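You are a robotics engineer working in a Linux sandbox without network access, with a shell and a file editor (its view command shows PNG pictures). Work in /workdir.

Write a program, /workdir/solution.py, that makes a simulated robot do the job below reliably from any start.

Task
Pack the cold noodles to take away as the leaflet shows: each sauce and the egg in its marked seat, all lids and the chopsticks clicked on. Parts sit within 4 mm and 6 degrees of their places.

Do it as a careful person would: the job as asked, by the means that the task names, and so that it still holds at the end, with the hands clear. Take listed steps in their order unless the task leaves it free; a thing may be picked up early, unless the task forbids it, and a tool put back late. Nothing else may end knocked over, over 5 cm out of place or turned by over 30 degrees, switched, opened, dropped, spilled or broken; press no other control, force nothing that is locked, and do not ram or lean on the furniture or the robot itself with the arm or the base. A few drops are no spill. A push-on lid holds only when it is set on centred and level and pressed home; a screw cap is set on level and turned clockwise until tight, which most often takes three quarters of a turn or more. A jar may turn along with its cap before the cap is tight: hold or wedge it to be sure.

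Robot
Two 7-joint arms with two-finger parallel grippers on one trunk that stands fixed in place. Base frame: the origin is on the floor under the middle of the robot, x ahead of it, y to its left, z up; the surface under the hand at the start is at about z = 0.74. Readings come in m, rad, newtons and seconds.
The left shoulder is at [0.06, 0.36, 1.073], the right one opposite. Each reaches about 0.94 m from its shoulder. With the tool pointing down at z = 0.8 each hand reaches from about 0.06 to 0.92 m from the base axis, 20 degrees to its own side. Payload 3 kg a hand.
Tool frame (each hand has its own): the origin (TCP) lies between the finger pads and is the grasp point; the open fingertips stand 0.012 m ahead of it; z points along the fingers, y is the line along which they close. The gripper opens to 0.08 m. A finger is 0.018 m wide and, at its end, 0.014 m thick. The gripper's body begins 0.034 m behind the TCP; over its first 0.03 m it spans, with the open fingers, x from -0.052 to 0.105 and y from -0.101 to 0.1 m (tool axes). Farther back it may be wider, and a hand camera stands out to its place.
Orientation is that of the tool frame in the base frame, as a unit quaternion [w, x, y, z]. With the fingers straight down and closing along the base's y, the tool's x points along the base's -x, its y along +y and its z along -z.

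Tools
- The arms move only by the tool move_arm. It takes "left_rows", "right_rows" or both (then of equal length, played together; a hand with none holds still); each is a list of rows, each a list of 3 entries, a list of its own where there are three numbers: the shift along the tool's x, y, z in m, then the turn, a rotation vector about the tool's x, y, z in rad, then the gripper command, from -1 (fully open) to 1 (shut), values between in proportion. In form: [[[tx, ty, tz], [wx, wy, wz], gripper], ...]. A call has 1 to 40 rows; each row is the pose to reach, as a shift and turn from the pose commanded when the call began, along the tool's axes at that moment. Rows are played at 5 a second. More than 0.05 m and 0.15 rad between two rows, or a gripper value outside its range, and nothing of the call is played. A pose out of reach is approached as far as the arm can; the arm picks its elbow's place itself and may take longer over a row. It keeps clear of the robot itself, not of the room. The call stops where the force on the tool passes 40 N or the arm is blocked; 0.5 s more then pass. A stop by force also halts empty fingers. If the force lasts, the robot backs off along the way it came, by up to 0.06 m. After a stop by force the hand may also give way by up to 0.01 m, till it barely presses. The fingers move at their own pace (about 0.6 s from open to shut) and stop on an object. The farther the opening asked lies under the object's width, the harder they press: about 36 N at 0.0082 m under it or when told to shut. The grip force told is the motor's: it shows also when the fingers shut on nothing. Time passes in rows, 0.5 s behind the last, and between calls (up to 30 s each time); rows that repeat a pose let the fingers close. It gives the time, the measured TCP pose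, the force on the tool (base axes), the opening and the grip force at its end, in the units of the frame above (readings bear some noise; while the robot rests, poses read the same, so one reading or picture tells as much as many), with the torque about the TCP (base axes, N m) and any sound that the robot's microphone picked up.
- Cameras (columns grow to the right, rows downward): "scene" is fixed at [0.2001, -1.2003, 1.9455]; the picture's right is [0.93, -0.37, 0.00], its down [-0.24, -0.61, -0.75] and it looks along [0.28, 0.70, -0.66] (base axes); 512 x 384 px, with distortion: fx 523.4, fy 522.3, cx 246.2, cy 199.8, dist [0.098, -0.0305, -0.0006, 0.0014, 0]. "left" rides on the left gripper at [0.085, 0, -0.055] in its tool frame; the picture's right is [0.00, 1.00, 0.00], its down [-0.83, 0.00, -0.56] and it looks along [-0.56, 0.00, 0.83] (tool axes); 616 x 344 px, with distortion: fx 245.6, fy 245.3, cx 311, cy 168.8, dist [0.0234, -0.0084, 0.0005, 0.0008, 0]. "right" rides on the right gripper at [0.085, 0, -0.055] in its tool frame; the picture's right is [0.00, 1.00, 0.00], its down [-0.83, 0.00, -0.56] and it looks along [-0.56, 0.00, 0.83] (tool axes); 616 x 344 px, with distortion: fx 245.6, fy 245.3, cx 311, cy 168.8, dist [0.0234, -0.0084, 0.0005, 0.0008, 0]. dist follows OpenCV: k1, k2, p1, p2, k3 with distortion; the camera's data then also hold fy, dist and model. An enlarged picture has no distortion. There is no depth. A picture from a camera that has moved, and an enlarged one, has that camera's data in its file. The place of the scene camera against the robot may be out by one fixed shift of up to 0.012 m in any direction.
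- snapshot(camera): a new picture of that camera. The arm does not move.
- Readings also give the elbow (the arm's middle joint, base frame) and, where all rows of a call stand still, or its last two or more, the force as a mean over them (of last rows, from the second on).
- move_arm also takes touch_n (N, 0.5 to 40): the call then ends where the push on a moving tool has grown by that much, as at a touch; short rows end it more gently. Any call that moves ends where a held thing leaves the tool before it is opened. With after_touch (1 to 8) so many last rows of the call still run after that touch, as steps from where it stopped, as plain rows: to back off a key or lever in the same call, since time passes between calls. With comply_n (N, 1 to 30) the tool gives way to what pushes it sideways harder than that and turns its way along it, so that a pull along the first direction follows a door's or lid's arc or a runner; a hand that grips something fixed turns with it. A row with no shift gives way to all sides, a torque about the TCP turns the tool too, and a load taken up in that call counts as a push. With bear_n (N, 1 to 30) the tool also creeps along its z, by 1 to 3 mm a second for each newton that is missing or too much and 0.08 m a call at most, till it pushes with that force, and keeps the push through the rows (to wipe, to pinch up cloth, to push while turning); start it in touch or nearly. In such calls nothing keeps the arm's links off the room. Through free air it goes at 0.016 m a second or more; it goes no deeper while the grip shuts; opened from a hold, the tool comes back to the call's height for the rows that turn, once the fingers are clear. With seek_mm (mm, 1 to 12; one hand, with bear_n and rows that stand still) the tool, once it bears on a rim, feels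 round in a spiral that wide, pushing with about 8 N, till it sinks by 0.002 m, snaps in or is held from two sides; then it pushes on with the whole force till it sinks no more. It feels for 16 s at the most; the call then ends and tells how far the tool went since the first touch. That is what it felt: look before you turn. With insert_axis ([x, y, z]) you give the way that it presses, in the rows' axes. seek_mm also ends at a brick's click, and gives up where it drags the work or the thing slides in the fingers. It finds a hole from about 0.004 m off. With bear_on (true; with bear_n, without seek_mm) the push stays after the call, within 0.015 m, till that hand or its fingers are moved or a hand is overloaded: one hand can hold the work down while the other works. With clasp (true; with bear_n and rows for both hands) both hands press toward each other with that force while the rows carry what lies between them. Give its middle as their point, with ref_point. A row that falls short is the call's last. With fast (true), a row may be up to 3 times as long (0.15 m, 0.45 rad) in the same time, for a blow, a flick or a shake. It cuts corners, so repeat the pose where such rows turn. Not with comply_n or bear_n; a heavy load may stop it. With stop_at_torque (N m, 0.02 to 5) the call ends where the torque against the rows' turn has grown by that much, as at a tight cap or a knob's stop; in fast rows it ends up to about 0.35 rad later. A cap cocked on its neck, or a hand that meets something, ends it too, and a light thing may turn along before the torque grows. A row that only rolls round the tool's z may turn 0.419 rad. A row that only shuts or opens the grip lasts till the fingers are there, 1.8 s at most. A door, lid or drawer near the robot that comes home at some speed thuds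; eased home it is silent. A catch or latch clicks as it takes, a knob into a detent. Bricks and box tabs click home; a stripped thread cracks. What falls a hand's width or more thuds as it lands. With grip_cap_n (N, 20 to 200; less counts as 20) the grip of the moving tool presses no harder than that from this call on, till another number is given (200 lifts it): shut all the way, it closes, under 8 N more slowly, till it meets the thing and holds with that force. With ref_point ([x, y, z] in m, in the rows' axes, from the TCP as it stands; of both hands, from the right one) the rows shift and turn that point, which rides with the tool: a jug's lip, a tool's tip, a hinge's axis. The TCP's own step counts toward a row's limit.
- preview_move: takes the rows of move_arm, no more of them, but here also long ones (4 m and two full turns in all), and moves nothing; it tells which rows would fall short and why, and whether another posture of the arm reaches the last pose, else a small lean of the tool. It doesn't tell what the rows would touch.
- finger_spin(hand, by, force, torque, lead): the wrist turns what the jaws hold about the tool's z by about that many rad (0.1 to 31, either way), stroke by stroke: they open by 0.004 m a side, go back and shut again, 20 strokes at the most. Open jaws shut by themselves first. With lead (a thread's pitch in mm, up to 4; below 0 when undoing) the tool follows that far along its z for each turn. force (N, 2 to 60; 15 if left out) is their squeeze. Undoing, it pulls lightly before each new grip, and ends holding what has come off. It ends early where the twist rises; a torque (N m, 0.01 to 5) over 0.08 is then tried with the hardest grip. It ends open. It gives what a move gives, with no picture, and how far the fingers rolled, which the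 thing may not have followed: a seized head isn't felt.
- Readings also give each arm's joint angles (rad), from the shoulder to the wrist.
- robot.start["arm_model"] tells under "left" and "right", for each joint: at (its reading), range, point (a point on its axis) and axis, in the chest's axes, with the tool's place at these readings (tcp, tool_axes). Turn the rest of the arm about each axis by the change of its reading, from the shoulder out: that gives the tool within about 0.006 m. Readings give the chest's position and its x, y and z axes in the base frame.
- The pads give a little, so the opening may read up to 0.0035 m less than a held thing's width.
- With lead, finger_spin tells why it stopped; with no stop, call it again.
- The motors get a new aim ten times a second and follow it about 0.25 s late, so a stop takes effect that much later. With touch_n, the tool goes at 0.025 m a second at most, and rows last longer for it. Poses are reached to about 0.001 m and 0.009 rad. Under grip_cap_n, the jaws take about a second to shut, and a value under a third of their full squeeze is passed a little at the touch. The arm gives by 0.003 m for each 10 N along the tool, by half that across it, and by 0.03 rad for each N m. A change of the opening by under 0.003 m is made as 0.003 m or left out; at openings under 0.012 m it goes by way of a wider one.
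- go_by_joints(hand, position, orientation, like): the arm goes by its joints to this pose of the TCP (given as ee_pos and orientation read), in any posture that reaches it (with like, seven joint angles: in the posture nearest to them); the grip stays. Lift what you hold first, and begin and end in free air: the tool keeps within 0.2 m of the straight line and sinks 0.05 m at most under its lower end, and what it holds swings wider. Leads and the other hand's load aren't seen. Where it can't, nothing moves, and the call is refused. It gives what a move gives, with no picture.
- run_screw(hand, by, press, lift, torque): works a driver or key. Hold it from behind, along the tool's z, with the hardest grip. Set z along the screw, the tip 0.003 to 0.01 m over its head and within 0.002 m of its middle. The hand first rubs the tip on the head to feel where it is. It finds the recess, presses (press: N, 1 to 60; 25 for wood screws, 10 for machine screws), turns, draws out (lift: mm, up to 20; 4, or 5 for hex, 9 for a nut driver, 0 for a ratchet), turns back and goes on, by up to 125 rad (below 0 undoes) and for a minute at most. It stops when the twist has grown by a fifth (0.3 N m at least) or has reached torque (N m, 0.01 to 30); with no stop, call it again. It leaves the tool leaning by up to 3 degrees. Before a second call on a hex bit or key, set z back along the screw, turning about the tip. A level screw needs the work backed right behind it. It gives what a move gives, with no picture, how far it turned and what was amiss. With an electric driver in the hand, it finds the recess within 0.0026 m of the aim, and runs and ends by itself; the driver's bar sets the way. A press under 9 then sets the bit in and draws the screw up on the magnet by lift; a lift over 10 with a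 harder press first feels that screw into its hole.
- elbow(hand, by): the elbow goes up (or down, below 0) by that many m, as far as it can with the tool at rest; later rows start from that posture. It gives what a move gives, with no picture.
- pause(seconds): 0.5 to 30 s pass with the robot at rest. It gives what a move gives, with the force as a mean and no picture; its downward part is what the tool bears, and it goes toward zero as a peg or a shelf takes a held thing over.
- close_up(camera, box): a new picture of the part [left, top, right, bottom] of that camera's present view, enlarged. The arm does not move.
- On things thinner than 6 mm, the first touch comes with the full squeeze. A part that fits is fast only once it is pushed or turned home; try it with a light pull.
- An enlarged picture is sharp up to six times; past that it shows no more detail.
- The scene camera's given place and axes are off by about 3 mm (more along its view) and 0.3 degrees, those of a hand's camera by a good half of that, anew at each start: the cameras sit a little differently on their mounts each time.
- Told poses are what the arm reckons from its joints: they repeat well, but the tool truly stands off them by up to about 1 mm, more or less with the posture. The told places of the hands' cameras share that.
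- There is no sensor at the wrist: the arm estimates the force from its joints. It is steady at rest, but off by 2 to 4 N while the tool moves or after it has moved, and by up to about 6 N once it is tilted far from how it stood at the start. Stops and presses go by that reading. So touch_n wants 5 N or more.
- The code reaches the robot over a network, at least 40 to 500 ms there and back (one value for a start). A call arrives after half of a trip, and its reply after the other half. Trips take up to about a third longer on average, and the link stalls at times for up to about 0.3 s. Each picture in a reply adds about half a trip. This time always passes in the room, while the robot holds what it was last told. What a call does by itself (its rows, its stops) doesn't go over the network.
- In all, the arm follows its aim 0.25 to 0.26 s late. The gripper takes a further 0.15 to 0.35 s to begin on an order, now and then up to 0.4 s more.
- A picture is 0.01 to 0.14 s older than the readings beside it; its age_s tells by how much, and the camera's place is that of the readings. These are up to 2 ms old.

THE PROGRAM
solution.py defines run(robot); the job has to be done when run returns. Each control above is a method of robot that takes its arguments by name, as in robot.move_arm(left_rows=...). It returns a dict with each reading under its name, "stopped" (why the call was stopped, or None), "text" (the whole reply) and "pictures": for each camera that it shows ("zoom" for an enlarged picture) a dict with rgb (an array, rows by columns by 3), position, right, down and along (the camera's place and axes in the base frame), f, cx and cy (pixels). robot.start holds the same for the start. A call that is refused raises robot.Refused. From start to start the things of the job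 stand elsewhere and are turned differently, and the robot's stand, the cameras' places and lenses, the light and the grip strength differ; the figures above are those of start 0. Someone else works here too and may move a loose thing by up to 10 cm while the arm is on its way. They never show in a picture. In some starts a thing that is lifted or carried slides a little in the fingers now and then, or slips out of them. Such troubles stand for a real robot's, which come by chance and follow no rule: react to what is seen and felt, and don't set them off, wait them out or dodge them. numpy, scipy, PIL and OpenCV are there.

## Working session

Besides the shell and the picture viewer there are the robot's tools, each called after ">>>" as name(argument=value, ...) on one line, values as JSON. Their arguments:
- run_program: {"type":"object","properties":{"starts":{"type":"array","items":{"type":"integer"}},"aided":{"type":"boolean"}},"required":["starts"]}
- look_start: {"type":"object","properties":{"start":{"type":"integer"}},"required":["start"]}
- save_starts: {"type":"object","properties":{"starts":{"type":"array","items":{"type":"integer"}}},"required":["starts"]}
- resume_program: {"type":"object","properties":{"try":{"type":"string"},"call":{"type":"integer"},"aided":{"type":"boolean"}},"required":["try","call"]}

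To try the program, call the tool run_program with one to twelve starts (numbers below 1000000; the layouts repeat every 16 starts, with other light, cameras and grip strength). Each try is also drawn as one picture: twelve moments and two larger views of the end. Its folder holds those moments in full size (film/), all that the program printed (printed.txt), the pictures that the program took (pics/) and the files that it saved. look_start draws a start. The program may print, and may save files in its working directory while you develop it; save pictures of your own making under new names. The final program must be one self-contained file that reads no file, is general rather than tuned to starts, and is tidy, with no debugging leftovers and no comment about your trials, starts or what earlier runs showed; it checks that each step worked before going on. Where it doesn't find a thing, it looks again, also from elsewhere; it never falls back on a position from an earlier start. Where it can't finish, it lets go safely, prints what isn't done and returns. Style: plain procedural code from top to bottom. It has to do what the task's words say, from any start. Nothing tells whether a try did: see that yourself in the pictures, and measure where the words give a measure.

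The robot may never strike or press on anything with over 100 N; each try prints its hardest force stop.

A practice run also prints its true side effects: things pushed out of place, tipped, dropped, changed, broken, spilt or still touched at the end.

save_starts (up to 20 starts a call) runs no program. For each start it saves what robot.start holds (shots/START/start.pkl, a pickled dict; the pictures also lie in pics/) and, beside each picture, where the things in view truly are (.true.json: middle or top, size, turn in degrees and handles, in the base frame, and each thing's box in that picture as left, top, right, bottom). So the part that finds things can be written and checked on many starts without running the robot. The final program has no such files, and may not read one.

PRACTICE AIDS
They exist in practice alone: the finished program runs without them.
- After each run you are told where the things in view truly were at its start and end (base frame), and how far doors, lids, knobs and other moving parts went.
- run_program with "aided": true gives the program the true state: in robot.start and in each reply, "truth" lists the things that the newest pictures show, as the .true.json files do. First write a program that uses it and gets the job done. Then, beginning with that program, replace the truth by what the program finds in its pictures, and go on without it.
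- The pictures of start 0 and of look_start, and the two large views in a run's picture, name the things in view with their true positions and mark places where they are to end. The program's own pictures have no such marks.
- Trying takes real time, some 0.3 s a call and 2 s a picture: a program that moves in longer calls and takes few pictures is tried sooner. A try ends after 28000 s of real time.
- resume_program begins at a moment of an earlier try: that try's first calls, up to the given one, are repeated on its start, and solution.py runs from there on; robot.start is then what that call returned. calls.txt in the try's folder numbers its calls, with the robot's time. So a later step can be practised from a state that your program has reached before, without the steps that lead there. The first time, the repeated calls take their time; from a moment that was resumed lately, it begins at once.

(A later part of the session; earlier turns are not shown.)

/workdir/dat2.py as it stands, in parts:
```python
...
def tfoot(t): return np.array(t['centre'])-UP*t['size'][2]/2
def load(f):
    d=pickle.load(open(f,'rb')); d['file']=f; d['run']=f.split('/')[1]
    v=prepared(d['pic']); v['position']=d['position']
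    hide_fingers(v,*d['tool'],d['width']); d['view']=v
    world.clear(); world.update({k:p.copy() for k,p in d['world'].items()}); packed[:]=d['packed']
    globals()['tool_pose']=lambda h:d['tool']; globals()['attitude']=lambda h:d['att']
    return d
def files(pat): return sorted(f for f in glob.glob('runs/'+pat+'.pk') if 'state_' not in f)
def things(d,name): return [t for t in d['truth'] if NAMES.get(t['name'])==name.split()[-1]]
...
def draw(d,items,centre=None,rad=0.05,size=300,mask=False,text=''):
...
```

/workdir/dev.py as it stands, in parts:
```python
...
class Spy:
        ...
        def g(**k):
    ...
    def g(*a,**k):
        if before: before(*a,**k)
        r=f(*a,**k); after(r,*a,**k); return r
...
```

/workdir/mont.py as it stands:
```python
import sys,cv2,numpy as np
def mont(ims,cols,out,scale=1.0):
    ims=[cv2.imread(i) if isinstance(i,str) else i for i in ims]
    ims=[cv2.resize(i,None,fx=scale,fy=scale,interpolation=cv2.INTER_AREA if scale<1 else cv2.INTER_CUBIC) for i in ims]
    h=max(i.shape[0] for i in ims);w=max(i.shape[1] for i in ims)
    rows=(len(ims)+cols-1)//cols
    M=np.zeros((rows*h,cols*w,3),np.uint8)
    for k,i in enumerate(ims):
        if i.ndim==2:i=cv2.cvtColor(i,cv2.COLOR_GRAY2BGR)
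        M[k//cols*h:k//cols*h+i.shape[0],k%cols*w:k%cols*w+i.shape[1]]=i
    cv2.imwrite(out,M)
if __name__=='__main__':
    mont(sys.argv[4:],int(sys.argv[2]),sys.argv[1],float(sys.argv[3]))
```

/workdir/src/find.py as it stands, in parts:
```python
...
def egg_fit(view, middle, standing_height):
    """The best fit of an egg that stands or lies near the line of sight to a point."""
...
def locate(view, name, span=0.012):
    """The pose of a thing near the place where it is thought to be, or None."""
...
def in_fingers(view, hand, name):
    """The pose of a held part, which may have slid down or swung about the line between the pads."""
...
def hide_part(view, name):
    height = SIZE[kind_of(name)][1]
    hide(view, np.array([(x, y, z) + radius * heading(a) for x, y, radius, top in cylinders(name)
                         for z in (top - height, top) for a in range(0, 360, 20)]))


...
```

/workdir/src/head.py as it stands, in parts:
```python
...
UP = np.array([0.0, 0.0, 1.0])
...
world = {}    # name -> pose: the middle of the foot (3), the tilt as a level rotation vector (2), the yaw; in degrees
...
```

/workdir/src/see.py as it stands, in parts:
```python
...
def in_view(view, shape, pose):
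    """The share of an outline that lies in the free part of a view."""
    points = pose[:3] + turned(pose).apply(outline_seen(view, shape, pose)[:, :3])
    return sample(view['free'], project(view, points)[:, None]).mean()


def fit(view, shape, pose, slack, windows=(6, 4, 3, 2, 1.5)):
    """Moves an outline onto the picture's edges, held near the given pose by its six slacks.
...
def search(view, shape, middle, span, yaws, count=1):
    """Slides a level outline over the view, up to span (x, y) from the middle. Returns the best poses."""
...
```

```bash
cd /workdir && cat dev.py tlib.py tx.py dat2.py
```

```text
# ================================================================ development harness
import sys, pickle, traceback, time as _time
NAMES={'takeaway bowl':'bowl','sauce insert':'insert','chilli oil cup':'chilli','vinegar cup':'vinegar','sesame paste cup':'sesame','tea egg':'egg','dome lid':'dome','chopstick pack':'chopsticks','cup lid':'lid','egg stand':'stand','chopstick rest':'rest'}
np.set_printoptions(suppress=True,precision=4,linewidth=200)
D={'calls':0,'truth':[],'n':0,'notes':[]}
def tfoot(t): return np.array(t['centre'])-UP*t['size'][2]/2
def note(s): D['notes'].append(s); print('NOTE',s)
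class Spy:
    def __init__(s,r): s.r=r; s.start=r.start; s.Refused=r.Refused
    def __getattr__(s,n):
        f=getattr(s.r,n)
        def g(**k):
            r=f(**k); D['calls']+=1
            if n=='snapshot': D['truth']=r.get('truth',[]); D['pic']=r['pictures'][k['camera']]
            for l in r['text'].split('\n'):
                if 'heard' in l: print('   keys',{k:v for k,v in r.items() if 'heard' in k or 'sound' in k})
                if 'heard' in l or 'out of reach' in l or 'stopped' in l or 'left the' in l: print('   >> call',D['calls'],r.get('time'),l[:200])
                if 'out of reach' in l: note('reach@%d'%D['calls'])
                if 'heard' in l and 'snap' not in l: note(l[:30]+'@%d'%D['calls'])
            return r
        return g
def terr(name,pose):
    T=[t for t in D['truth'] if NAMES.get(t['name'])==name.split()[-1]]
    if pose is None or not T: return [(t['centre'],t['tilt']) for t in T]
    t=min(T,key=lambda t:np.linalg.norm(tfoot(t)-pose[:3]))
    return 'err %s dyaw %.1f tilt %.0f/%d'%(((pose[:3]-tfoot(t))*1000).round(1),wrap(pose[5]-t['yaw'],180) if name in PERIOD else 0,np.hypot(*pose[3:5]),t['tilt'])
def wrapf(n,after,before=None):
    f=globals()[n]
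    def g(*a,**k):
        if before: before(*a,**k)
        r=f(*a,**k); after(r,*a,**k); return r
    globals()[n]=g
def _look(v,hand):
    D['n']+=1; tag=sys._getframe(2).f_code.co_name
    print(' look',D['n'],tag,hand,'call',D['calls'],'t',state['reading']['time'])
    pickle.dump(dict(pic=D['pic'],truth=D['truth'],hand=hand,tool=tool_pose(hand),att=attitude(hand),width=state['reading'][hand+'_grip_width'],position=v['position'],world={k:p.copy() for k,p in world.items()},packed=list(packed),held=state['held'],tag=tag,name=D.get('name')),open('%03d_%s.pk'%(D['n'],tag),'wb'))
wrapf('look',_look)
wrapf('locate',lambda r,v,n,*a:print('  locate',n,None if r is None else r.round(4),terr(n,r)))
wrapf('in_fingers',lambda r,v,h,n:print('  in_fingers',n,'change',((r-world[n])*[1e3,1e3,1e3,1,1,1]).round(1),terr(n,r),'w',state['reading'][h+'_grip_width'],state['reading'][h+'_finger_force']))
def _pack(n):
    D['name']=n; print('=== PACK',n,'call',D['calls'])
    pickle.dump(dict(world=world,packed=packed,state={k:v for k,v in state.items() if k not in('robot','reading')}),open('state_%03d.pk'%D['calls'],'wb'))
wrapf('pack',lambda r,n:None,_pack)
def _survey(r,*w):
    for n in SEARCH_ORDER:
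        if n not in packed: print('  survey',n,world[n].round(3),terr(n,world[n]))
wrapf('survey',_survey,lambda *w:note('survey(%s)@%d'%(w[-1],D['calls'])) if len(w)<5 else None)
wrapf('choose_grasp',lambda r,n:print(' grasp',n,r and {k:(v if k=='hand' else np.round(v,2).tolist()) for k,v in r.items()}) or (r or note('nograsp '+n)))
wrapf('choose_press',lambda r,n:print(' press',n,r))
for _n in ('pick_up','set_down','press_home'): wrapf(_n,lambda r,n,*a,_n=_n:print(' ',_n,n,bool(r),'call',D['calls']) or (r or note('%s(%s)@%d'%(_n,n,D['calls']))))
wrapf('sits_in_place',lambda r,h,n:print('  sits',n,bool(r),((world[n]-place_of(n))*[1e3,1e3,1e3,1,1,1]).round(1)) or (r or note('sits(%s)@%d'%(n,D['calls']))))
def _move(r,h,p,yaw,lean,*a,**k):
    e=attitude(h)-[yaw,lean]
    if not r or 'touch_n' in k or np.abs(e).max()>2: print('   move',bool(r),'call',D['calls'],'off',((tool_pose(h)[0]-p)*1000).round(1),e.round(1),'F',state['reading'][h+'_contact_force'])
wrapf('move',_move)
wrapf('shift',lambda r,h,d,*a,**k:print('   push',tool_pose(h)[0],state['reading'][h+'_contact_force'],state['snapped']) if d<0 else None)
wrapf('set_fingers',lambda r,h,o:print('   fingers %.4f'%o,state['reading'][h+'_grip_width'],state['reading'][h+'_finger_force']))
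def score(robot):
    T=[t for c in ('scene','left','right') for t in robot.snapshot(camera=c).get('truth',[])]
    if not T: return 'unaided'
    G={}
    for t in T:
        if t not in G.setdefault(NAMES.get(t['name']),[]): G[NAMES.get(t['name'])].append(t)
    out=[]; c=lambda n:np.array(G[n][0]['centre'])
    def add(n,t,goal,z,yaw=None):
        e=apart(t['centre'],goal)*1000; dz=(t['centre'][2]-z)*1000; dy=0 if yaw is None else wrap(t['yaw']-yaw,180)
        out.append('%s%s%.1f'%('!!' if e>3.6 or abs(dz)>2.5 or t['tilt']>3 or abs(dy)>5 else '',n[:3],e)+(' dz%.0f'%dz if abs(dz)>1.5 else '')+(' t%d'%t['tilt'] if t['tilt']>1 else '')+(' y%.0f'%dy if abs(dy)>1.5 else ''))
    for n in STEPS:
        try:
            k=kind_of(n)
            if n in SEAT_ANGLE: add(n,G[n][0],c('insert')+SEAT_CIRCLE*heading(G['insert'][0]['yaw']+SEAT_ANGLE[n]),.823 if n=='egg' else .811)
            elif k=='lid': add('lid',min(G['lid'],key=lambda t:apart(t['centre'],c(STEPS[n]))),c(STEPS[n]),.8245)
            else: add(n,G[n][0],c('dome' if k=='chopsticks' else 'bowl'),{'insert':.8,'dome':.832,'chopsticks':.859}[n],{'dome':G['insert'][0]['yaw'],'chopsticks':G['dome'][0]['yaw']}.get(n))
        except (KeyError,IndexError): out.append('?'+n)
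    return ' '.join(out)
_run=run
def run(robot):
    out=sys.stdout; sys.stdout=open('log.txt','w',buffering=1); spy=Spy(robot); t0=_time.process_time()
    try: (globals().get('_test') or _run)(spy)
    except Exception: traceback.print_exc(file=sys.stdout); note('CRASH '+traceback.format_exc()[-300:])
    s=score(spy); print(s); sys.stdout.close(); sys.stdout=out
    print('packed %d t=%.0f cpu=%.0f |'%(len(packed),state['reading']['time'],_time.process_time()-t0),s,'|','; '.join(D['notes']))

import glob
def restore(robot,*runs):
    """Finds the look of these runs that was taken where the arms now stand, and takes its state."""
    best=None
    for run in runs:
        for f in sorted(glob.glob('/workdir/runs/%s/0*.pk'%run)+glob.glob('/workdir/runs/%s/1*.pk'%run)):
            d=pickle.load(open(f,'rb')); e=np.linalg.norm(d['tool'][0]-robot.start[d['hand']+'_ee_pos'])
            if best is None or e<best[0]-1e-5: best=e,f,d,run
    e,f,d,run=best; say('restored',f,round(e,4))
    s=pickle.load(open(sorted(glob.glob('/workdir/runs/%s/state_*.pk'%run))[0],'rb'))
    world.clear(); world.update(d['world']); packed[:]=d['packed']; state.update(s['state'])
    state.update(robot=robot,reading=robot.start,held=d['held'],hand=d['hand']); D['name']=d['name']
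    for h in SHOULDER: state['opening'][h]=robot.start[h+'_grip_width']
    if d['held']: state['opening'][d['hand']]=OPENINGS[kind_of(d['held'])][1]; state['taken at']=None
    return d['hand']
def tru(robot,*names,cam=None):
    T=robot.snapshot(camera=cam or state['hand'])['truth']
    return ' '.join('%s %s y%.0f t%d'%(NAMES[t['name']][:3],t['centre'],t['yaw'],t['tilt']) for t in T if NAMES.get(t['name']) in names)
def say(*a): print(*a); print(*a,file=OUT)
OUT=sys.stdout
def _test(robot):
    h=restore(robot,'026_start22','026_start20','026_start28'); name='chopsticks'
    view=look(h); hide_part(view,name); sight(view,'dome')
    p,yaw,lean=setting_pose(h,name)
    move(h,at_height(p,tool_pose(h)[0][2]),yaw,lean,0.1); move(h,p+0.006*UP,yaw,lean,0.06)
    for k in range(-2,9):
        move(h,p-0.002*k*UP,yaw,lean,0.01); r=state['reading']
        say(k*2,round((tool_pose(h)[0]-p)[2]*1000,1),r[h+'_contact_force'],r.get('heard'),r['stopped'],tru(robot,'chopsticks'))
    say(tru(robot,'dome'))
    set_fingers(h,0.03); say(state['reading'].get('heard')); state['held']=None
    shift(h,0.03); say(state['reading'].get('heard'),tru(robot,'chopsticks','dome'))
import pickle,glob,os,sys,numpy as np,cv2
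exec(''.join(open('src/%s.py'%n).read() for n in ('head','see','find','motion','plan','job')))
from mont import mont
np.set_printoptions(suppress=True,linewidth=200,precision=4)
NAMES={'takeaway bowl':'bowl','sauce insert':'insert','chilli oil cup':'chilli','vinegar cup':'vinegar','sesame paste cup':'sesame','tea egg':'egg','dome lid':'dome','chopstick pack':'chopsticks','cup lid':'lid','egg stand':'stand','chopstick rest':'rest'}
def tfoot(t): return np.array(t['centre'])-UP*t['size'][2]/2
def load(f):
    d=pickle.load(open(f,'rb')); d['file']=f; d['run']=f.split('/')[1]
    v=prepared(d['pic']); v['position']=d['position']
    hide_fingers(v,*d['tool'],d['width']); d['view']=v
    world.clear(); world.update({k:p.copy() for k,p in d['world'].items()}); packed[:]=d['packed']
    globals()['tool_pose']=lambda h:d['tool']; globals()['attitude']=lambda h:d['att']
    return d
def files(pat): return sorted(f for f in glob.glob('runs/'+pat+'.pk') if 'state_' not in f)
def things(d,name): return [t for t in d['truth'] if NAMES.get(t['name'])==name.split()[-1]]
def tpose(t): return np.array([*tfoot(t),0,0,t['yaw']])
def nearest(d,name,p=None):
    c=things(d,name); p=world[name] if p is None else p
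    return min(c,key=lambda t:np.linalg.norm(tfoot(t)-p[:3])) if c else None
def draw(d,items,centre=None,rad=0.05,size=300,mask=False,text=''):
    v=d['view']; im=v['rgb'][:,:,::-1].copy()
    if mask: im[v['free']<.5]//=2
    if centre is None: x0,y0,k,W,H=0,0,1.0,616,344
    else:
        c=project(v,np.array(centre)); r=v['f']*rad/((centre-v['position'])@v['along']); k=size/2/r; x0,y0=c-r; W=H=size
    im=cv2.warpAffine(im,np.array([[k,0,-x0*k],[0,k,-y0*k]]),(W,H),flags=cv2.INTER_CUBIC)
    im=np.clip(im*(110/max(40,im.mean())),0,255).astype(np.uint8)
    for kind,pose,col in items:
        T=turned(pose); o=outline_seen(v,kind,pose)
        for p in (project(v,pose[:3]+T.apply(o[:,:3]))-[x0,y0])*k: cv2.circle(im,(int(round(p[0]*4)),int(round(p[1]*4))),3,col,-1,cv2.LINE_AA,2)
    cv2.putText(im,d['run'][9:]+' '+os.path.basename(d['file'])[:9]+' '+text,(2,12),0,0.4,(0,255,255),1)
    return im
```

```bash
cd /workdir && cat mont.py && sed -n 1,110p runs/026_start24/log.txt | cut -c1-200
```

```text
import sys,cv2,numpy as np
def mont(ims,cols,out,scale=1.0):
    ims=[cv2.imread(i) if isinstance(i,str) else i for i in ims]
    ims=[cv2.resize(i,None,fx=scale,fy=scale,interpolation=cv2.INTER_AREA if scale<1 else cv2.INTER_CUBIC) for i in ims]
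    h=max(i.shape[0] for i in ims);w=max(i.shape[1] for i in ims)
    rows=(len(ims)+cols-1)//cols
    M=np.zeros((rows*h,cols*w,3),np.uint8)
    for k,i in enumerate(ims):
        if i.ndim==2:i=cv2.cvtColor(i,cv2.COLOR_GRAY2BGR)
        M[k//cols*h:k//cols*h+i.shape[0],k%cols*w:k%cols*w+i.shape[1]]=i
    cv2.imwrite(out,M)
if __name__=='__main__':
    mont(sys.argv[4:],int(sys.argv[2]),sys.argv[1],float(sys.argv[3]))
   fingers 0.0800 0.0801 0.0
   fingers 0.0800 0.0801 0.0
 look 1 survey right call 7 t 7.9
  survey bowl [0.76  0.044 0.74  0.    0.    0.   ] err [-1.3 -0.9  0. ] dyaw 0.0 tilt 0/0
  survey insert [  0.658   0.267   0.74    0.      0.    293.036] err [-1.  -0.9  0. ] dyaw 0.0 tilt 0/0
  survey dome [  0.863   0.293   0.74    0.      0.    102.112] err [-1.5 -0.9  0. ] dyaw -0.9 tilt 0/0
  survey chopsticks [ 0.594  0.06   0.75   0.     0.    80.958] err [-0.3  1.4 -2.4] dyaw -0.0 tilt 0/0
  survey egg [ 0.815 -0.125  0.744  0.     0.     0.   ] err [-0.4  0.7  0.3] dyaw 0.0 tilt 0/0
  survey chilli [ 0.725 -0.16   0.74   0.     0.     0.   ] err [-0.6 -0.1  0. ] dyaw 0.0 tilt 0/0
  survey vinegar [ 0.781 -0.236  0.74   0.     0.     0.   ] err [-1.4 -0.   0. ] dyaw 0.0 tilt 0/0
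  survey sesame [ 0.738 -0.091  0.74   0.     0.     0.   ] err [-0.5 -0.1  0. ] dyaw 0.0 tilt 0/0
  survey chilli lid [ 0.587 -0.089  0.74   0.     0.     0.   ] err [-0.8 -0.2  0.5] dyaw 0.0 tilt 0/0
  survey vinegar lid [ 0.641 -0.18   0.74   0.     0.     0.   ] err [-0.6  0.   0.5] dyaw 0.0 tilt 0/0
  survey sesame lid [ 0.632 -0.279  0.74   0.     0.     0.   ] err [-0.8 -0.3  0.5] dyaw 0.0 tilt 0/0
=== PACK insert call 7
 grasp insert {'cost': 0.07, 'hand': 'left', 'take': [-111.96, 20.0], 'put': [-111.96, 20.0], 'offset': 0.0, 'wide': 0.06}
 look 2 pick_up left call 11 t 21.1
  locate insert None [([0.681, 0.302, 0.748], 0)]
  pick_up insert False call 11
NOTE pick_up(insert)@11
NOTE survey(insert)@11
 look 3 survey left call 14 t 27.9
  survey bowl [0.76  0.044 0.74  0.    0.    0.   ] err [-1.3 -0.9  0. ] dyaw 0.0 tilt 0/0
  survey insert [  0.703   0.338   0.74    0.      0.    292.511] err [-2.2 -1.1  0. ] dyaw 0.5 tilt 0/0
  survey dome [  0.86    0.293   0.74    0.      0.    102.455] err [-4.  -1.2  0. ] dyaw -0.5 tilt 0/0
  survey chopsticks [ 0.592  0.059  0.749  0.     0.    81.083] err [-1.6  0.3 -2.9] dyaw 0.1 tilt 0/0
  survey egg [ 0.815 -0.126  0.744  0.     0.     0.   ] err [ 0.1 -0.3  0.2] dyaw 0.0 tilt 0/0
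  survey chilli [ 0.725 -0.16   0.74   0.     0.     0.   ] err [-1.5  0.2  0. ] dyaw 0.0 tilt 0/0
  survey vinegar [ 0.78  -0.236  0.74   0.     0.     0.   ] err [-2.3  0.4  0. ] dyaw 0.0 tilt 0/0
  survey sesame [ 0.737 -0.091  0.74   0.     0.     0.   ] err [-1.8  0.   0. ] dyaw 0.0 tilt 0/0
  survey chilli lid [ 0.586 -0.09   0.74   0.     0.     0.   ] err [-1.9 -0.6  0.5] dyaw 0.0 tilt 0/0
  survey vinegar lid [ 0.64  -0.181  0.74   0.     0.     0.   ] err [-1.5 -0.5  0.5] dyaw 0.0 tilt 0/0
  survey sesame lid [ 0.632 -0.28   0.74   0.     0.     0.   ] err [-1.5 -0.7  0.5] dyaw 0.0 tilt 0/0
 grasp insert {'cost': 0.45, 'hand': 'left', 'take': [-22.49, 5.0], 'put': [-22.49, 5.0], 'offset': 0.0, 'wide': 0.06}
 look 4 pick_up left call 17 t 35.5
  locate insert [  0.7052   0.3397   0.74     0.       0.     292.4669] err [0.2 0.7 0. ] dyaw 0.5 tilt 0/0
   move True call 18 off [-0.1  0.5  0.2] [ 0.4 -0.1] F [1.7, -1.1, 0.7]
 look 5 pick_up left call 19 t 36.9
  locate insert [  0.705    0.3396   0.74     0.       0.     292.4609] err [0.  0.6 0. ] dyaw 0.5 tilt 0/0
   move True call 20 off [ 0.1 -0.5 -0.2] [-0.1  0. ] F [0.7, -0.1, 1.8]
   fingers 0.0380 0.0447 42.4
  pick_up insert True call 21
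 look 6 set_down left call 24 t 46.3
  in_fingers insert change [ 1.5 -1.   0.  -0.1 -0.1 -0.1] err [-0.1  0.1 -0.3] dyaw 0.4 tilt 0/0 w 0.0447 42.5
  locate bowl None [([0.761, 0.045, 0.771], 0)]
 look 7 set_down left call 26 t 47.5
  in_fingers insert change [-0.   0.   0.   0.1  0.  -0. ] err [-0.1  0.3  0.4] dyaw 0.4 tilt 1/1 w 0.0447 43.0
  locate bowl [0.7629 0.0408 0.74   0.     0.     0.    ] err [ 1.9 -4.2  0. ] dyaw 0.0 tilt 0/0
   >> call 29 51.7 stopped in row 5 (left hand): the force on the tool changed by as much as was asked; the commanded pose now lies on the row's line, as far along as the tool got
   move False call 29 off [ 0.4 -0.1 10.6] [-0.1  0. ] F [1.0, -0.7, 0.2]
 look 8 set_down left call 32 t 53.6
  in_fingers insert change [ 0.   0.   0.1 -0.2 -0.3  0. ] err [-0.5  0.9  0.3] dyaw 0.3 tilt 0/1 w 0.0447 42.6
  locate bowl None [([0.761, 0.045, 0.771], 0)]
  set_down insert False call 32
NOTE set_down(insert)@32
   >> call 36 63.4 stopped in row 6 (left hand): the force on the tool changed by as much as was asked; the commanded pose now lies on the row's line, as far along as the tool got
   move False call 36 off [-0.2 -1.1  6.2] [ 0.3 -0.1] F [0.0, -1.4, 0.6]
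   fingers 0.0540 0.0535 0.1
NOTE survey(insert)@38
 look 9 survey left call 41 t 71.0
  survey bowl [0.759 0.044 0.74  0.    0.    0.   ] err [-2.4 -1.2  0. ] dyaw 0.0 tilt 0/0
  survey insert [  0.704   0.335   0.74    0.      0.    292.773] err [-3.  -2.3  0. ] dyaw -0.2 tilt 0/0
  survey dome [  0.859   0.291   0.74    0.      0.    101.909] err [-4.9 -3.   0. ] dyaw -1.1 tilt 0/0
  survey chopsticks [ 0.593  0.059  0.748  0.     0.    81.09 ] err [-1.5 -0.5 -3.6] dyaw 0.1 tilt 0/0
  survey egg [ 0.808 -0.128  0.744  0.     0.     0.   ] err [-6.6 -1.9  0.1] dyaw 0.0 tilt 0/0
  survey chilli [ 0.725 -0.161  0.74   0.     0.     0.   ] err [-1.2 -0.9  0. ] dyaw 0.0 tilt 0/0
  survey vinegar [ 0.78  -0.237  0.74   0.     0.     0.   ] err [-2.1 -0.7  0. ] dyaw 0.0 tilt 0/0
  survey sesame [ 0.737 -0.092  0.74   0.     0.     0.   ] err [-1.8 -0.9  0. ] dyaw 0.0 tilt 0/0
  survey chilli lid [ 0.586 -0.09   0.74   0.     0.     0.   ] err [-1.8 -1.3  0.5] dyaw 0.0 tilt 0/0
  survey vinegar lid [ 0.641 -0.182  0.74   0.     0.     0.   ] err [-1.5 -1.5  0.5] dyaw 0.0 tilt 0/0
  survey sesame lid [ 0.632 -0.281  0.74   0.     0.     0.   ] err [-1.4 -2.1  0.5] dyaw 0.0 tilt 0/0
 grasp insert {'cost': 0.43, 'hand': 'left', 'take': [-22.23, 5.0], 'put': [-22.23, 5.0], 'offset': 0.0, 'wide': 0.06}
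 look 10 pick_up left call 44 t 78.6
  locate insert [  0.7066   0.3378   0.74     0.       0.     292.7702] err [-0.4  0.8  0. ] dyaw -0.2 tilt 0/0
   move True call 45 off [-0.5  0.3  0. ] [ 0.2 -0.1] F [2.1, -1.6, -0.1]
 look 11 pick_up left call 46 t 80.1
  locate insert [  0.7065   0.3378   0.74     0.       0.     292.7514] err [-0.5  0.8  0. ] dyaw -0.2 tilt 0/0
   move True call 47 off [ 0.6 -0.2 -0.6] [-0.   0.1] F [-0.4, -1.9, 0.7]
   fingers 0.0380 0.0449 42.6
  pick_up insert True call 48
   >> call 49 85.7 stopped in row 5 (left hand): the held thing left the tool; the commanded pose is now the measured one
   move False call 49 off [-0.5  0.7 -0.6] [0.  0.1] F [0.2, -2.2, -2.3]
  set_down insert False call 49
NOTE set_down(insert)@49
NOTE survey(insert)@49
 look 12 survey left call 52 t 89.8
  survey bowl [0.759 0.044 0.74  0.    0.    0.   ] err [-2.4 -1.2  0. ] dyaw 0.0 tilt 0/0
  survey insert [  0.708   0.333   0.74    0.      0.    293.133] err [-2.1 -2.1  0. ] dyaw 0.1 tilt 0/0
  survey dome [  0.861   0.292   0.74    0.      0.    102.385] err [-3.2 -1.8  0. ] dyaw -0.6 tilt 0/0
  survey chopsticks [ 0.593  0.059  0.749  0.     0.    80.962] err [-1.2  0.  -2.6] dyaw -0.0 tilt 0/0
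  survey egg [ 0.813 -0.126  0.744  0.     0.     0.   ] err [-1.6 -0.5 -0.1] dyaw 0.0 tilt 0/0
  survey chilli [ 0.725 -0.161  0.74   0.     0.     0.   ] err [-1.1 -0.7  0. ] dyaw 0.0 tilt 0/0
  survey vinegar [ 0.78  -0.237  0.74   0.     0.     0.   ] err [-1.8 -0.6  0. ] dyaw 0.0 tilt 0/0
  survey sesame [ 0.738 -0.092  0.74   0.     0.     0.   ] err [-1.4 -0.6  0. ] dyaw 0.0 tilt 0/0
  survey chilli lid [ 0.586 -0.09   0.74   0.     0.     0.   ] err [-1.6 -0.8  0.5] dyaw 0.0 tilt 0/0
  survey vinegar lid [ 0.641 -0.181  0.74   0.     0.     0.   ] err [-1.2 -0.9  0.5] dyaw 0.0 tilt 0/0
  survey sesame lid [ 0.632 -0.28   0.74   0.     0.     0.   ] err [-1.5 -1.4  0.5] dyaw 0.0 tilt 0/0
 grasp insert {'cost': 0.44, 'hand': 'left', 'take': [-21.87, 5.0], 'put': [-21.87, 5.0], 'offset': 0.0, 'wide': 0.06}
 look 13 pick_up left call 55 t 97.3
  locate insert [  0.7091   0.3351   0.74     0.       0.     293.1844] err [-0.9  0.1  0. ] dyaw 0.2 tilt 0/0
   move True call 56 off [ 0.5 -0.2 -0.6] [-0.2 -0. ] F [1.1, -0.6, 0.7]
 look 14 pick_up left call 57 t 98.8
  locate insert [  0.7092   0.3348   0.74     0.       0.     293.212 ] err [-0.8 -0.2  0. ] dyaw 0.2 tilt 0/0
   move True call 58 off [-0.5 -0.1 -0.2] [-0.2 -0. ] F [0.3, -0.6, -0.2]
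   fingers 0.0380 0.0447 42.6
  pick_up insert True call 59
 look 15 set_down left call 62 t 107.7
  in_fingers insert change [ 0.4 -0.8 -0.2 -0.2  0.3  0.3] err [-0.2  0.3 -0. ] dyaw -0.3 tilt 0/0 w 0.0447 42.7
  locate bowl None [([0.761, 0.045, 0.771], 0)]
 look 16 set_down left call 64 t 109.1
```

```bash
cd /workdir && cat > i1.py <<'E'
exec(open('dat2.py').read())
ims=[]
for f in [x for x in files('026_start24/*set_down')][:6]:
    d=load(f); v=d['view']; name=d['name']
    world[name]=in_fingers(v,d['hand'],name); hide_part(v,name)
    p=locate(v,'bowl'); t=things(d,'bowl')
    print(f,d['att'],in_view(v,'bowl',world['bowl']),p,[tfoot(x) for x in t],world['bowl'])
    ims.append(draw(d,[('bowl',world['bowl'],(0,0,255))]+([('bowl',p,(0,255,0))] if p is not None else []),mask=True))
cv2.imwrite('v/a.png',np.vstack([np.hstack(ims[0:2]),np.hstack(ims[2:4])]))
E
python i1.py
```

```text
runs/026_start24/006_set_down.pk [-22.6218   5.0338] 0.27619994 None [array([0.761, 0.045, 0.74 ])] [0.7597 0.0441 0.74   0.     0.     0.    ]
runs/026_start24/007_set_down.pk [-22.601    5.0561] 0.30662984 [0.7629 0.0408 0.74   0.     0.     0.    ] [array([0.761, 0.045, 0.74 ])] [0.7597 0.0441 0.74   0.     0.     0.    ]
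runs/026_start24/008_set_down.pk [-22.7495   5.2397] 0.32372236 None [array([0.761, 0.045, 0.74 ])] [0.7629 0.0408 0.74   0.     0.     0.    ]
runs/026_start24/015_set_down.pk [-22.3016   4.7658] 0.2762431 None [array([0.761, 0.045, 0.74 ])] [0.7586 0.0438 0.74   0.     0.     0.    ]
runs/026_start24/016_set_down.pk [-21.8222   5.3032] 0.28184888 None [array([0.761, 0.045, 0.74 ])] [0.7586 0.0438 0.74   0.     0.     0.    ]
runs/026_start24/017_set_down.pk [-21.9101   5.0813] 0.2696014 None [array([0.761, 0.045, 0.74 ])] [0.7586 0.0438 0.74   0.     0.     0.    ]
```

View /workdir/v/a.png

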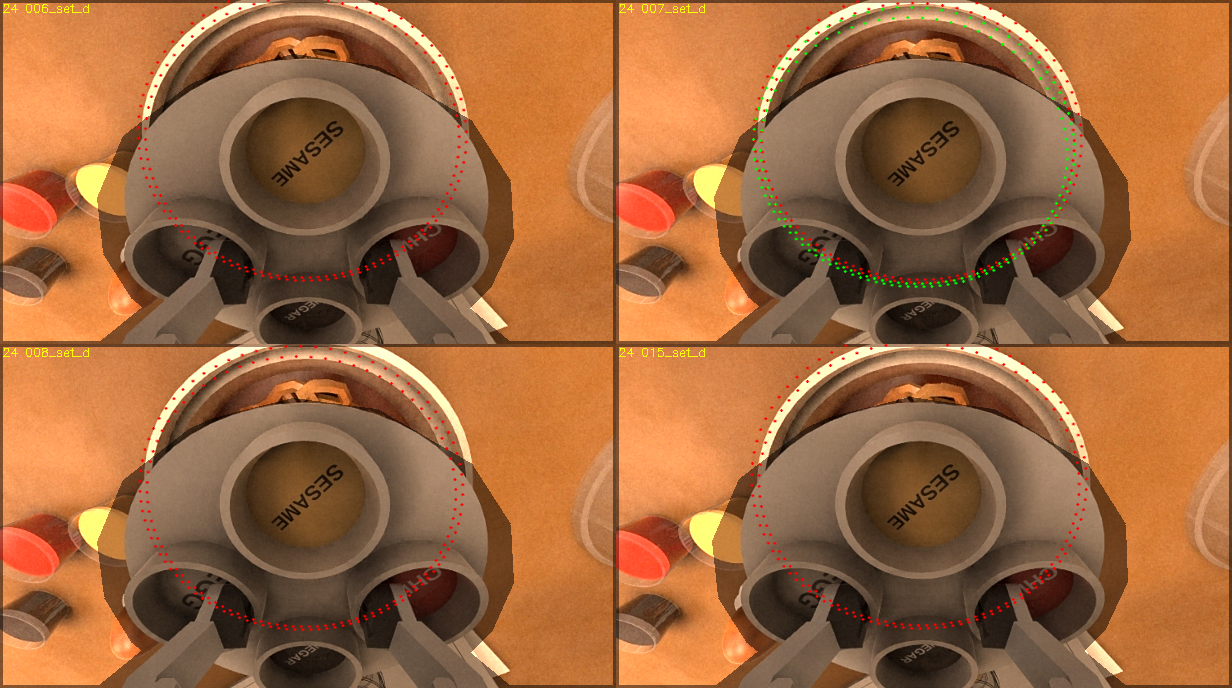

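```bash
cd /workdir && cat > i2.py <<'E'
exec(open('dat2.py').read())
for f in files('026_start*/*set_down'):
    d=pickle.load(open(f,'rb'))
    if d['name']!='insert': continue
    d=load(f); v=d['view']; name=d['name']
    world[name]=in_fingers(v,d['hand'],name); hide_part(v,name)
    t=things(d,'bowl'); g=world['bowl']; T=tfoot(t[0]) if t else g[:3]
    S=search(v,'bowl',g[:3],(.012,.012),[0],3)
    out=[]
    for s in [g]+S:
        sh,p=fit(v,'bowl',s,(.003,.003,.002,0,0,0)); out.append('%s->%.2f %s'%(((s[:2]-T[:2])*1000).round(0),sh,((p[:3]-T)*1000).round(1)))
    print(f[9:20],d['att'].round(0),'%.2f'%in_view(v,'bowl',g),' | '.join(out))
E
python i2.py; grep -n -A6 "look 34" runs/026_start31/log.txt | cut -c1-200; cat > i3.py <<'E'
exec(open('dat2.py').read())
f=files('026_start31/034*')[0]
d=load(f); v=d['view']; g=world['egg']
r=egg_fit(v,g[:3]+0.026*UP,g[2]); print(r,things(d,'egg'),g)
cv2.imwrite('v/a.png',np.hstack([draw(d,[('egg',g,(0,0,255)),('egg',r[1],(0,255,0))],mask=True),draw(d,[('egg',r[1],(0,255,0))],g[:3]+.026*UP,0.04,344)]))
E
python i3.py
```

```text
start20/004 [-142.   20.] 0.22 [-2. -1.]->0.52 [-0.7  0.5 -0. ] | [0. 1.]->0.54 [-0.5  0.7 -0.1] | [-12.  -8.]->0.08 [-12.2  -8.2   0. ] | [-13.   8.]->0.06 [-13.3   8.8  -0.2]
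start22/004 [-126.   20.] 0.20 [-1. -1.]->0.51 [-0.8  0.9 -0.5] | [-2.  1.]->0.51 [-0.8  1.  -0.4] | [ -9. -12.]->0.07 [ -9.4 -12.   -0.3] | [10. 10.]->0.08 [ 9.7 10.9  0.4]
start24/006 [-23.   5.] 0.28 [-1. -1.]->0.69 [-0.4  0.3  0.1] | [ 4. -3.]->0.12 [ 4.1 -2.8 -0. ] | [-11.  -9.]->0.06 [-11.   -8.8   0.1] | [-3. 11.]->0.04 [-2.5 10.6 -0. ]
start24/007 [-23.   5.] 0.31 [-1. -1.]->0.79 [-0.6  0.2 -0.2] | [ 2. -3.]->0.23 [ 1.9 -4.2 -0.1] | [ 9. 10.]->0.11 [ 8.8  8.8 -0. ] | [-12.  -8.]->0.06 [-12.2  -8.7  -0.2]
start24/008 [-23.   5.] 0.32 [ 2. -4.]->0.22 [ 2.  -4.5 -0.2] | [ 3. -5.]->0.18 [ 2.4 -4.7 -0.1] | [11.  7.]->0.08 [10.7  7.  -0.1] | [-10. -13.]->0.04 [ -9.8 -13.1   0. ]
start24/015 [-22.   5.] 0.28 [-2. -1.]->0.73 [-0.5  0.2  0.2] | [ 3. -3.]->0.14 [ 3.5 -3.3 -0. ] | [-4. 10.]->0.04 [-3.9 10.4 -0.1] | [-11.  -8.]->0.03 [-11.3  -7.9  -0. ]
start24/016 [-22.   5.] 0.28 [-2. -1.]->0.77 [-0.7  0.3 -0.1] | [ 2. -3.]->0.18 [ 2.4 -4.2 -0. ] | [-11.  -8.]->0.03 [-11.5  -7.8  -0. ] | [-6.  9.]->0.03 [-5.9  9.2  0.1]
start24/017 [-22.   5.] 0.27 [-2. -1.]->0.70 [-0.9  0.2 -0.6] | [ 4. -3.]->0.12 [ 4.3 -2.7 -0. ] | [-11.  -8.]->0.06 [-10.4  -7.9   0. ] | [-3. 10.]->0.04 [-2.8 10.2 -0. ]
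start24/021 [-22.   5.] 0.27 [-2. -1.]->0.69 [-0.7  0.3 -0.2] | [ 1. -3.]->0.18 [ 1.7 -4.5 -0.1] | [9. 9.]->0.12 [ 8.7  8.1 -0. ] | [-14.  -3.]->0.03 [-13.6  -2.5   0. ]
start24/022 [-22.   5.] 0.28 [-2. -1.]->0.68 [-0.5  0.3 -0.2] | [ 5. -0.]->0.17 [ 5.1  0.5 -0. ] | [ -4. -13.]->0.12 [ -3.5 -13.2  -0.1] | [-7. 11.]->0.03 [-7.3 10.4  0.1]
start24/023 [-22.   5.] 0.27 [-2. -1.]->0.68 [-0.7  0.   0.1] | [ 4. -3.]->0.11 [ 3.6 -2.9  0.1] | [-11.  -8.]->0.06 [-11.2  -9.   -0.1] | [-4. 10.]->0.04 [-3.5 10.3  0. ]
start24/027 [-22.   5.] 0.29 [-1. -1.]->0.75 [-0.3  0.3 -0.1] | [ 3. -3.]->0.15 [ 3.1 -3.6  0.1] | [-12.  -9.]->0.06 [-12.5  -9.   -0. ] | [-4. 10.]->0.04 [-3.8 10.8 -0.1]
start24/028 [-22.   5.] 0.28 [-1. -1.]->0.70 [-0.4  0.5  0.2] | [ 3. -3.]->0.19 [ 2.6 -3.9 -0. ] | [10. 10.]->0.08 [9.4 9.5 0. ] | [-11.  -8.]->0.04 [-11.3  -7.7  -0.1]
start24/029 [-22.   5.] 0.28 [-1. -1.]->0.69 [-0.6  0.4 -0.3] | [ 3. -3.]->0.14 [ 3.5 -3.3  0. ] | [-10.  -8.]->0.03 [-10.6  -8.1  -0.1] | [-5. 10.]->0.03 [-4.4  9.6 -0. ]
start24/033 [-23.   5.] 0.27 [-3. -1.]->0.72 [-0.4  0.1 -0. ] | [5. 1.]->0.17 [ 5.6  1.5 -0. ] | [ -3. -11.]->0.06 [ -2.5 -11.1  -0. ] | [-6. 11.]->0.03 [-5.7 10.7 -0. ]
start24/034 [-22.   5.] 0.26 [-3. -1.]->0.65 [-0.6  0.5 -0.5] | [ 6. -2.]->0.23 [ 5.5 -2.1 -0.1] | [-10.  -9.]->0.03 [-10.   -8.9   0. ] | [-3. 11.]->0.04 [-2.5 10.6  0. ]
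start24/035 [-22.   5.] 0.30 [ 6. -1.]->0.18 [ 5.6 -1.4 -0. ] | [ 3. -3.]->0.15 [ 2.8 -3.8  0.1] | [10. 11.]->0.04 [10.4 10.3 -0. ] | [-6. 11.]->0.03 [-6.  10.6 -0. ]
start24/039 [-22.   5.] 0.27 [-2.  1.]->0.73 [-0.1  0.9 -0.3] | [5. 0.]->0.11 [5.5 1.5 0.1] | [-9. -4.]->0.03 [-9.  -4.6 -0. ] | [-7. 11.]->0.03 [-7.1 11.3 -0. ]
start24/040 [-22.   5.] 0.28 [-2.  1.]->0.72 [-0.3  0.7  0. ] | [4. 0.]->0.18 [4.8 1.8 0.2] | [-10.  -5.]->0.03 [-10.   -5.3  -0. ] | [-7. 12.]->0.03 [-6.7 11.9  0. ]
start24/041 [-22.   5.] 0.27 [-2.  1.]->0.69 [-0.1  1.   0.1] | [ 2. -2.]->0.40 [ 0.1 -0.2 -0.9] | [10. 10.]->0.11 [ 9.6  9.7 -0. ] | [-7. 11.]->0.03 [-6.8 10.8  0.1]
start25/004 [-122.   20.] 0.22 [-1.  1.]->0.54 [0.1 1.4 0.5] | [-3. -3.]->0.54 [-0.1  1.   0.5] | [ 7. 10.]->0.08 [6.3 9.4 0.2] | [-12.  12.]->0.04 [-11.8  12.1   0.1]
start26/004 [-150.   10.] 0.18 [-3. -0.]->0.44 [-0.1  0.  -0.3] | [-1. -2.]->0.44 [-0.1  0.1 -0.3] | [-14. -10.]->0.06 [-14.4  -9.6  -0.1] | [ 8. 10.]->0.04 [ 8.3 10.3 -0.2]
start27/004 [-135.   25.] 0.24 [-3. -2.]->0.61 [0.  0.9 0.7] | [-5. -4.]->0.61 [-0.2  0.7  0.7] | [6. 7.]->0.41 [1.3 2.2 0.5] | [-14.  10.]->0.06 [-14.3   9.9  -0. ]
start28/004 [-124.   20.] 0.19 [-1. -1.]->0.48 [-0.8  0.2 -0.6] | [-0. -1.]->0.48 [-0.8  0.2 -0.6] | [-10. -12.]->0.07 [ -9.6 -12.4   0.2] | [ 9. 11.]->0.06 [ 8.9 11.2 -0.1]
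start29/004 [215.  25.] 0.24 [-1. -2.]->0.57 [ 1.2 -1.8 -0.8] | [-5. -6.]->0.35 [-0.5 -2.9 -0.6] | [7. 3.]->0.57 [ 2.2 -1.  -0.9] | [-13.   9.]->0.08 [-12.7   9.2   0. ]
start30/004 [-139.   25.] 0.25 [-1. -1.]->0.61 [-0.  -0.4  0.2] | [-6. -5.]->0.61 [-0.5 -0.9  0.3] | [6. 5.]->0.55 [0.9 0.4 0.1] | [  6. -12.]->0.01 [  6.7 -12.8  -0.1]
start31/004 [-140.   20.] 0.22 [-2. -2.]->0.54 [ 0.2 -0.8 -0.3] | [-1. -2.]->0.54 [ 0.3 -0.7 -0.3] | [-11. -12.]->0.07 [-11.3 -12.3  -0.5] | [9. 9.]->0.08 [ 9.5  8.9 -0.1]
211: look 34 sits_in_place right call 183 t 327.7
212-  locate egg None [([0.743, 0.028, 0.823], 0)]
213-  sits egg False [0. 0. 0. 0. 0. 0.]
214-NOTE sits(egg)@183
215- grasp egg {'cost': 2.37, 'hand': 'left', 'take': [-138, 5], 'put': [-138, 5], 'offset': 0, 'wide': 0.05}
216- look 35 pick_up left call 189 t 345.4
217-  locate egg [0.7438 0.0283 0.7964 0.     0.     0.    ] err [0.8 0.3 0.4] dyaw 0.0 tilt 0/0
(np.float64(0.29411764705882354), array([0.744 , 0.0287, 0.796 , 0.    , 0.    , 0.    ])) [{'name': 'tea egg', 'centre': [0.743, 0.028, 0.823], 'size': [0.041, 0.041, 0.054], 'yaw': 26.0, 'tilt': 0, 'foot_top_z': [0.796, 0.85]}] [ 0.7426  0.0287  0.796   0.      0.     76.0872]
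```

View /workdir/v/a.png

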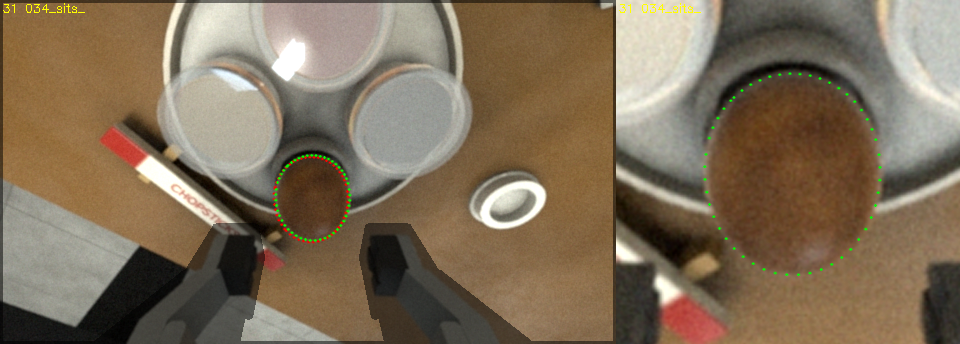

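```bash
cd /workdir && for f in runs/0[12]*/log.txt runs/0[01]*/printed.txt; do grep -H -B2 "left the tool" $f | grep -v "^--" | cut -c1-150 | tr '\n' '|' | sed 's/runs\/[0-9a-z_]*\/[a-z]*.txt[-:]//2g' | cut -c1-700; grep -q "left the tool" $f && echo; done 2>/dev/null | head -50
```

```text
runs/022_start13/log.txt-PLAN egg {'cost': 2.57, 'hand': 'right', 'lean': 5.0, 'take_yaw': 134.0, 'put_yaw': 134.0, 'wide': 0.06}|down 292.3 right [0.8111, -0.1095, 0.7721] F [-0.4, 0.4, 0.2] w 0.0583 0.1 aim [ 0.8107 -0.1087  0.772 ] q6,7 [1.0, -1.922] 0|   >> move_arm 293.7 stopped in row 3 (right hand): the held thing left the tool; the commanded pose is now the measured one|

runs/022_start16/log.txt-down 273.0 right [0.611, -0.2766, 0.7552] F [0.0, -1.0, 0.7] w 0.0683 0.1 aim [ 0.611  -0.277   0.7547] q6,7 [0.63, -0.923] 0|  grip 0.0506 24.4|   >> move_arm 277.3 stopped in row 6 (right hand): the held thing left the tool; the commanded pose is now the measured one|LOST lid 3 (array([ 0.6   , -0.258 ,  0.7395]), -118.0, 0)|lost 277.3 right [0.6103, -0.2771, 0.8555] F [-0.2, -2.1, -0.4] w 0.0458 0.0 aim [ 0.6103 -0.2771  0.8555] q6,7 [0.703, -1.12|down 299.5 right [0.5994, -0.2577, 0.755] F [-0.1, -1.5, 0.4] w 0.0681 0.0 aim [ 0.6    -0.258   0.7547] q6,7 [0.642, -0.874]|  grip 0.0506 24.9|   >> move_arm 307.5 stopped in row 15 (right hand): the held thing left th

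runs/022_start19/log.txt-PLAN egg {'cost': 11.17, 'hand': 'right', 'lean': 45.0, 'take_yaw': -138.0, 'put_yaw': 126.0, 'wide': 0.06}|down 336.3 right [0.9061, -0.0992, 0.7716] F [0.7, -0.4, 2.1] w 0.058 0.1 aim [ 0.9064 -0.0994  0.7705] q6,7 [0.644, 1.988] 0|   >> move_arm 338.2 stopped in row 4 (right hand): the held thing left the tool; the commanded pose is now the measured one|

runs/026_start24/log.txt-   fingers 0.0380 0.0449 42.6|  pick_up insert True call 48|   >> call 49 85.7 stopped in row 5 (left hand): the held thing left the tool; the commanded pose is now the measured one|   >> call 233 391.0 heard: thud|NOTE heard: thud@233|   >> call 233 391.0 stopped in row 6 (left hand): the held thing left the tool; the commanded pose is now the measured one|

runs/026_start27/log.txt-   fingers 0.0120 0.0166 42.0|  pick_up chopsticks True call 225|   >> call 226 401.6 stopped in row 2 (left hand): the held thing left the tool; the commanded pose is now the measured one|

runs/026_start28/log.txt-   fingers 0.0120 0.0184 31.7|  pick_up chopsticks True call 236|   >> call 237 415.5 stopped in row 2 (left hand): the held thing left the tool; the commanded pose is now the measured one|

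runs/026_start31/log.txt-   fingers 0.0460 0.0512 20.3|  pick_up vinegar lid True call 111|   >> call 112 196.8 stopped in row 5 (left hand): the held thing left the tool; the commanded pose is now the measured one|   fingers 0.0230 0.0313 29.0|  pick_up dome True call 210|   >> call 211 377.0 stopped in row 7 (left hand): the held thing left the tool; the commanded pose is now the measured one|

runs/015_start1/printed.txt-down 323.1 left [0.5726, 0.1441, 0.7668] F [2.3, 2.2, -0.8] w 0.0382 0.1 aim [0.5725 0.144  0.7668] q6,7 [0.26, 1.185] 0.2|  grip 0.019 18.5|   >> move_arm 326.3 stopped in row 4 (left hand): the held thing left the tool; the commanded pose is now the measured on|

runs/015_start12/printed.txt-  grip 0.0406 0.0|  regrip 0.0394 0.0397 0.2|   >> move_arm 361.6 stopped in row 4 (right hand): the held thing left the tool; the commanded pose is now the measured |

runs/015_start4/printed.txt-down 114.7 left [0.7311, -0.0924, 0.7727] F [-0.8, -0.7, 0.6] w 0.0638 0.0 aim [ 0.731  -0.092   0.7717] q6,7 [0.909, -1.7|  grip 0.0448 10.2|   >> move_arm 118.3 stopped in row 6 (left hand): the held thing left the tool; the commanded pose is now the measured on|  grip 0.0403 0.8|  regrip 0.0394 0.0398 2.5|   >> move_arm 306.6 stopped in row 4 (right hand): the held thing left the tool; the commanded pose is now the measured o|

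runs/015_start5/printed.txt-  grip 0.0405 2.2|  regrip 0.03953333333333333 0.0405 3.1|   >> move_arm 254.3 stopped in row 6 (right hand): the held thing left the tool; the commanded pose is now the measured o|
```

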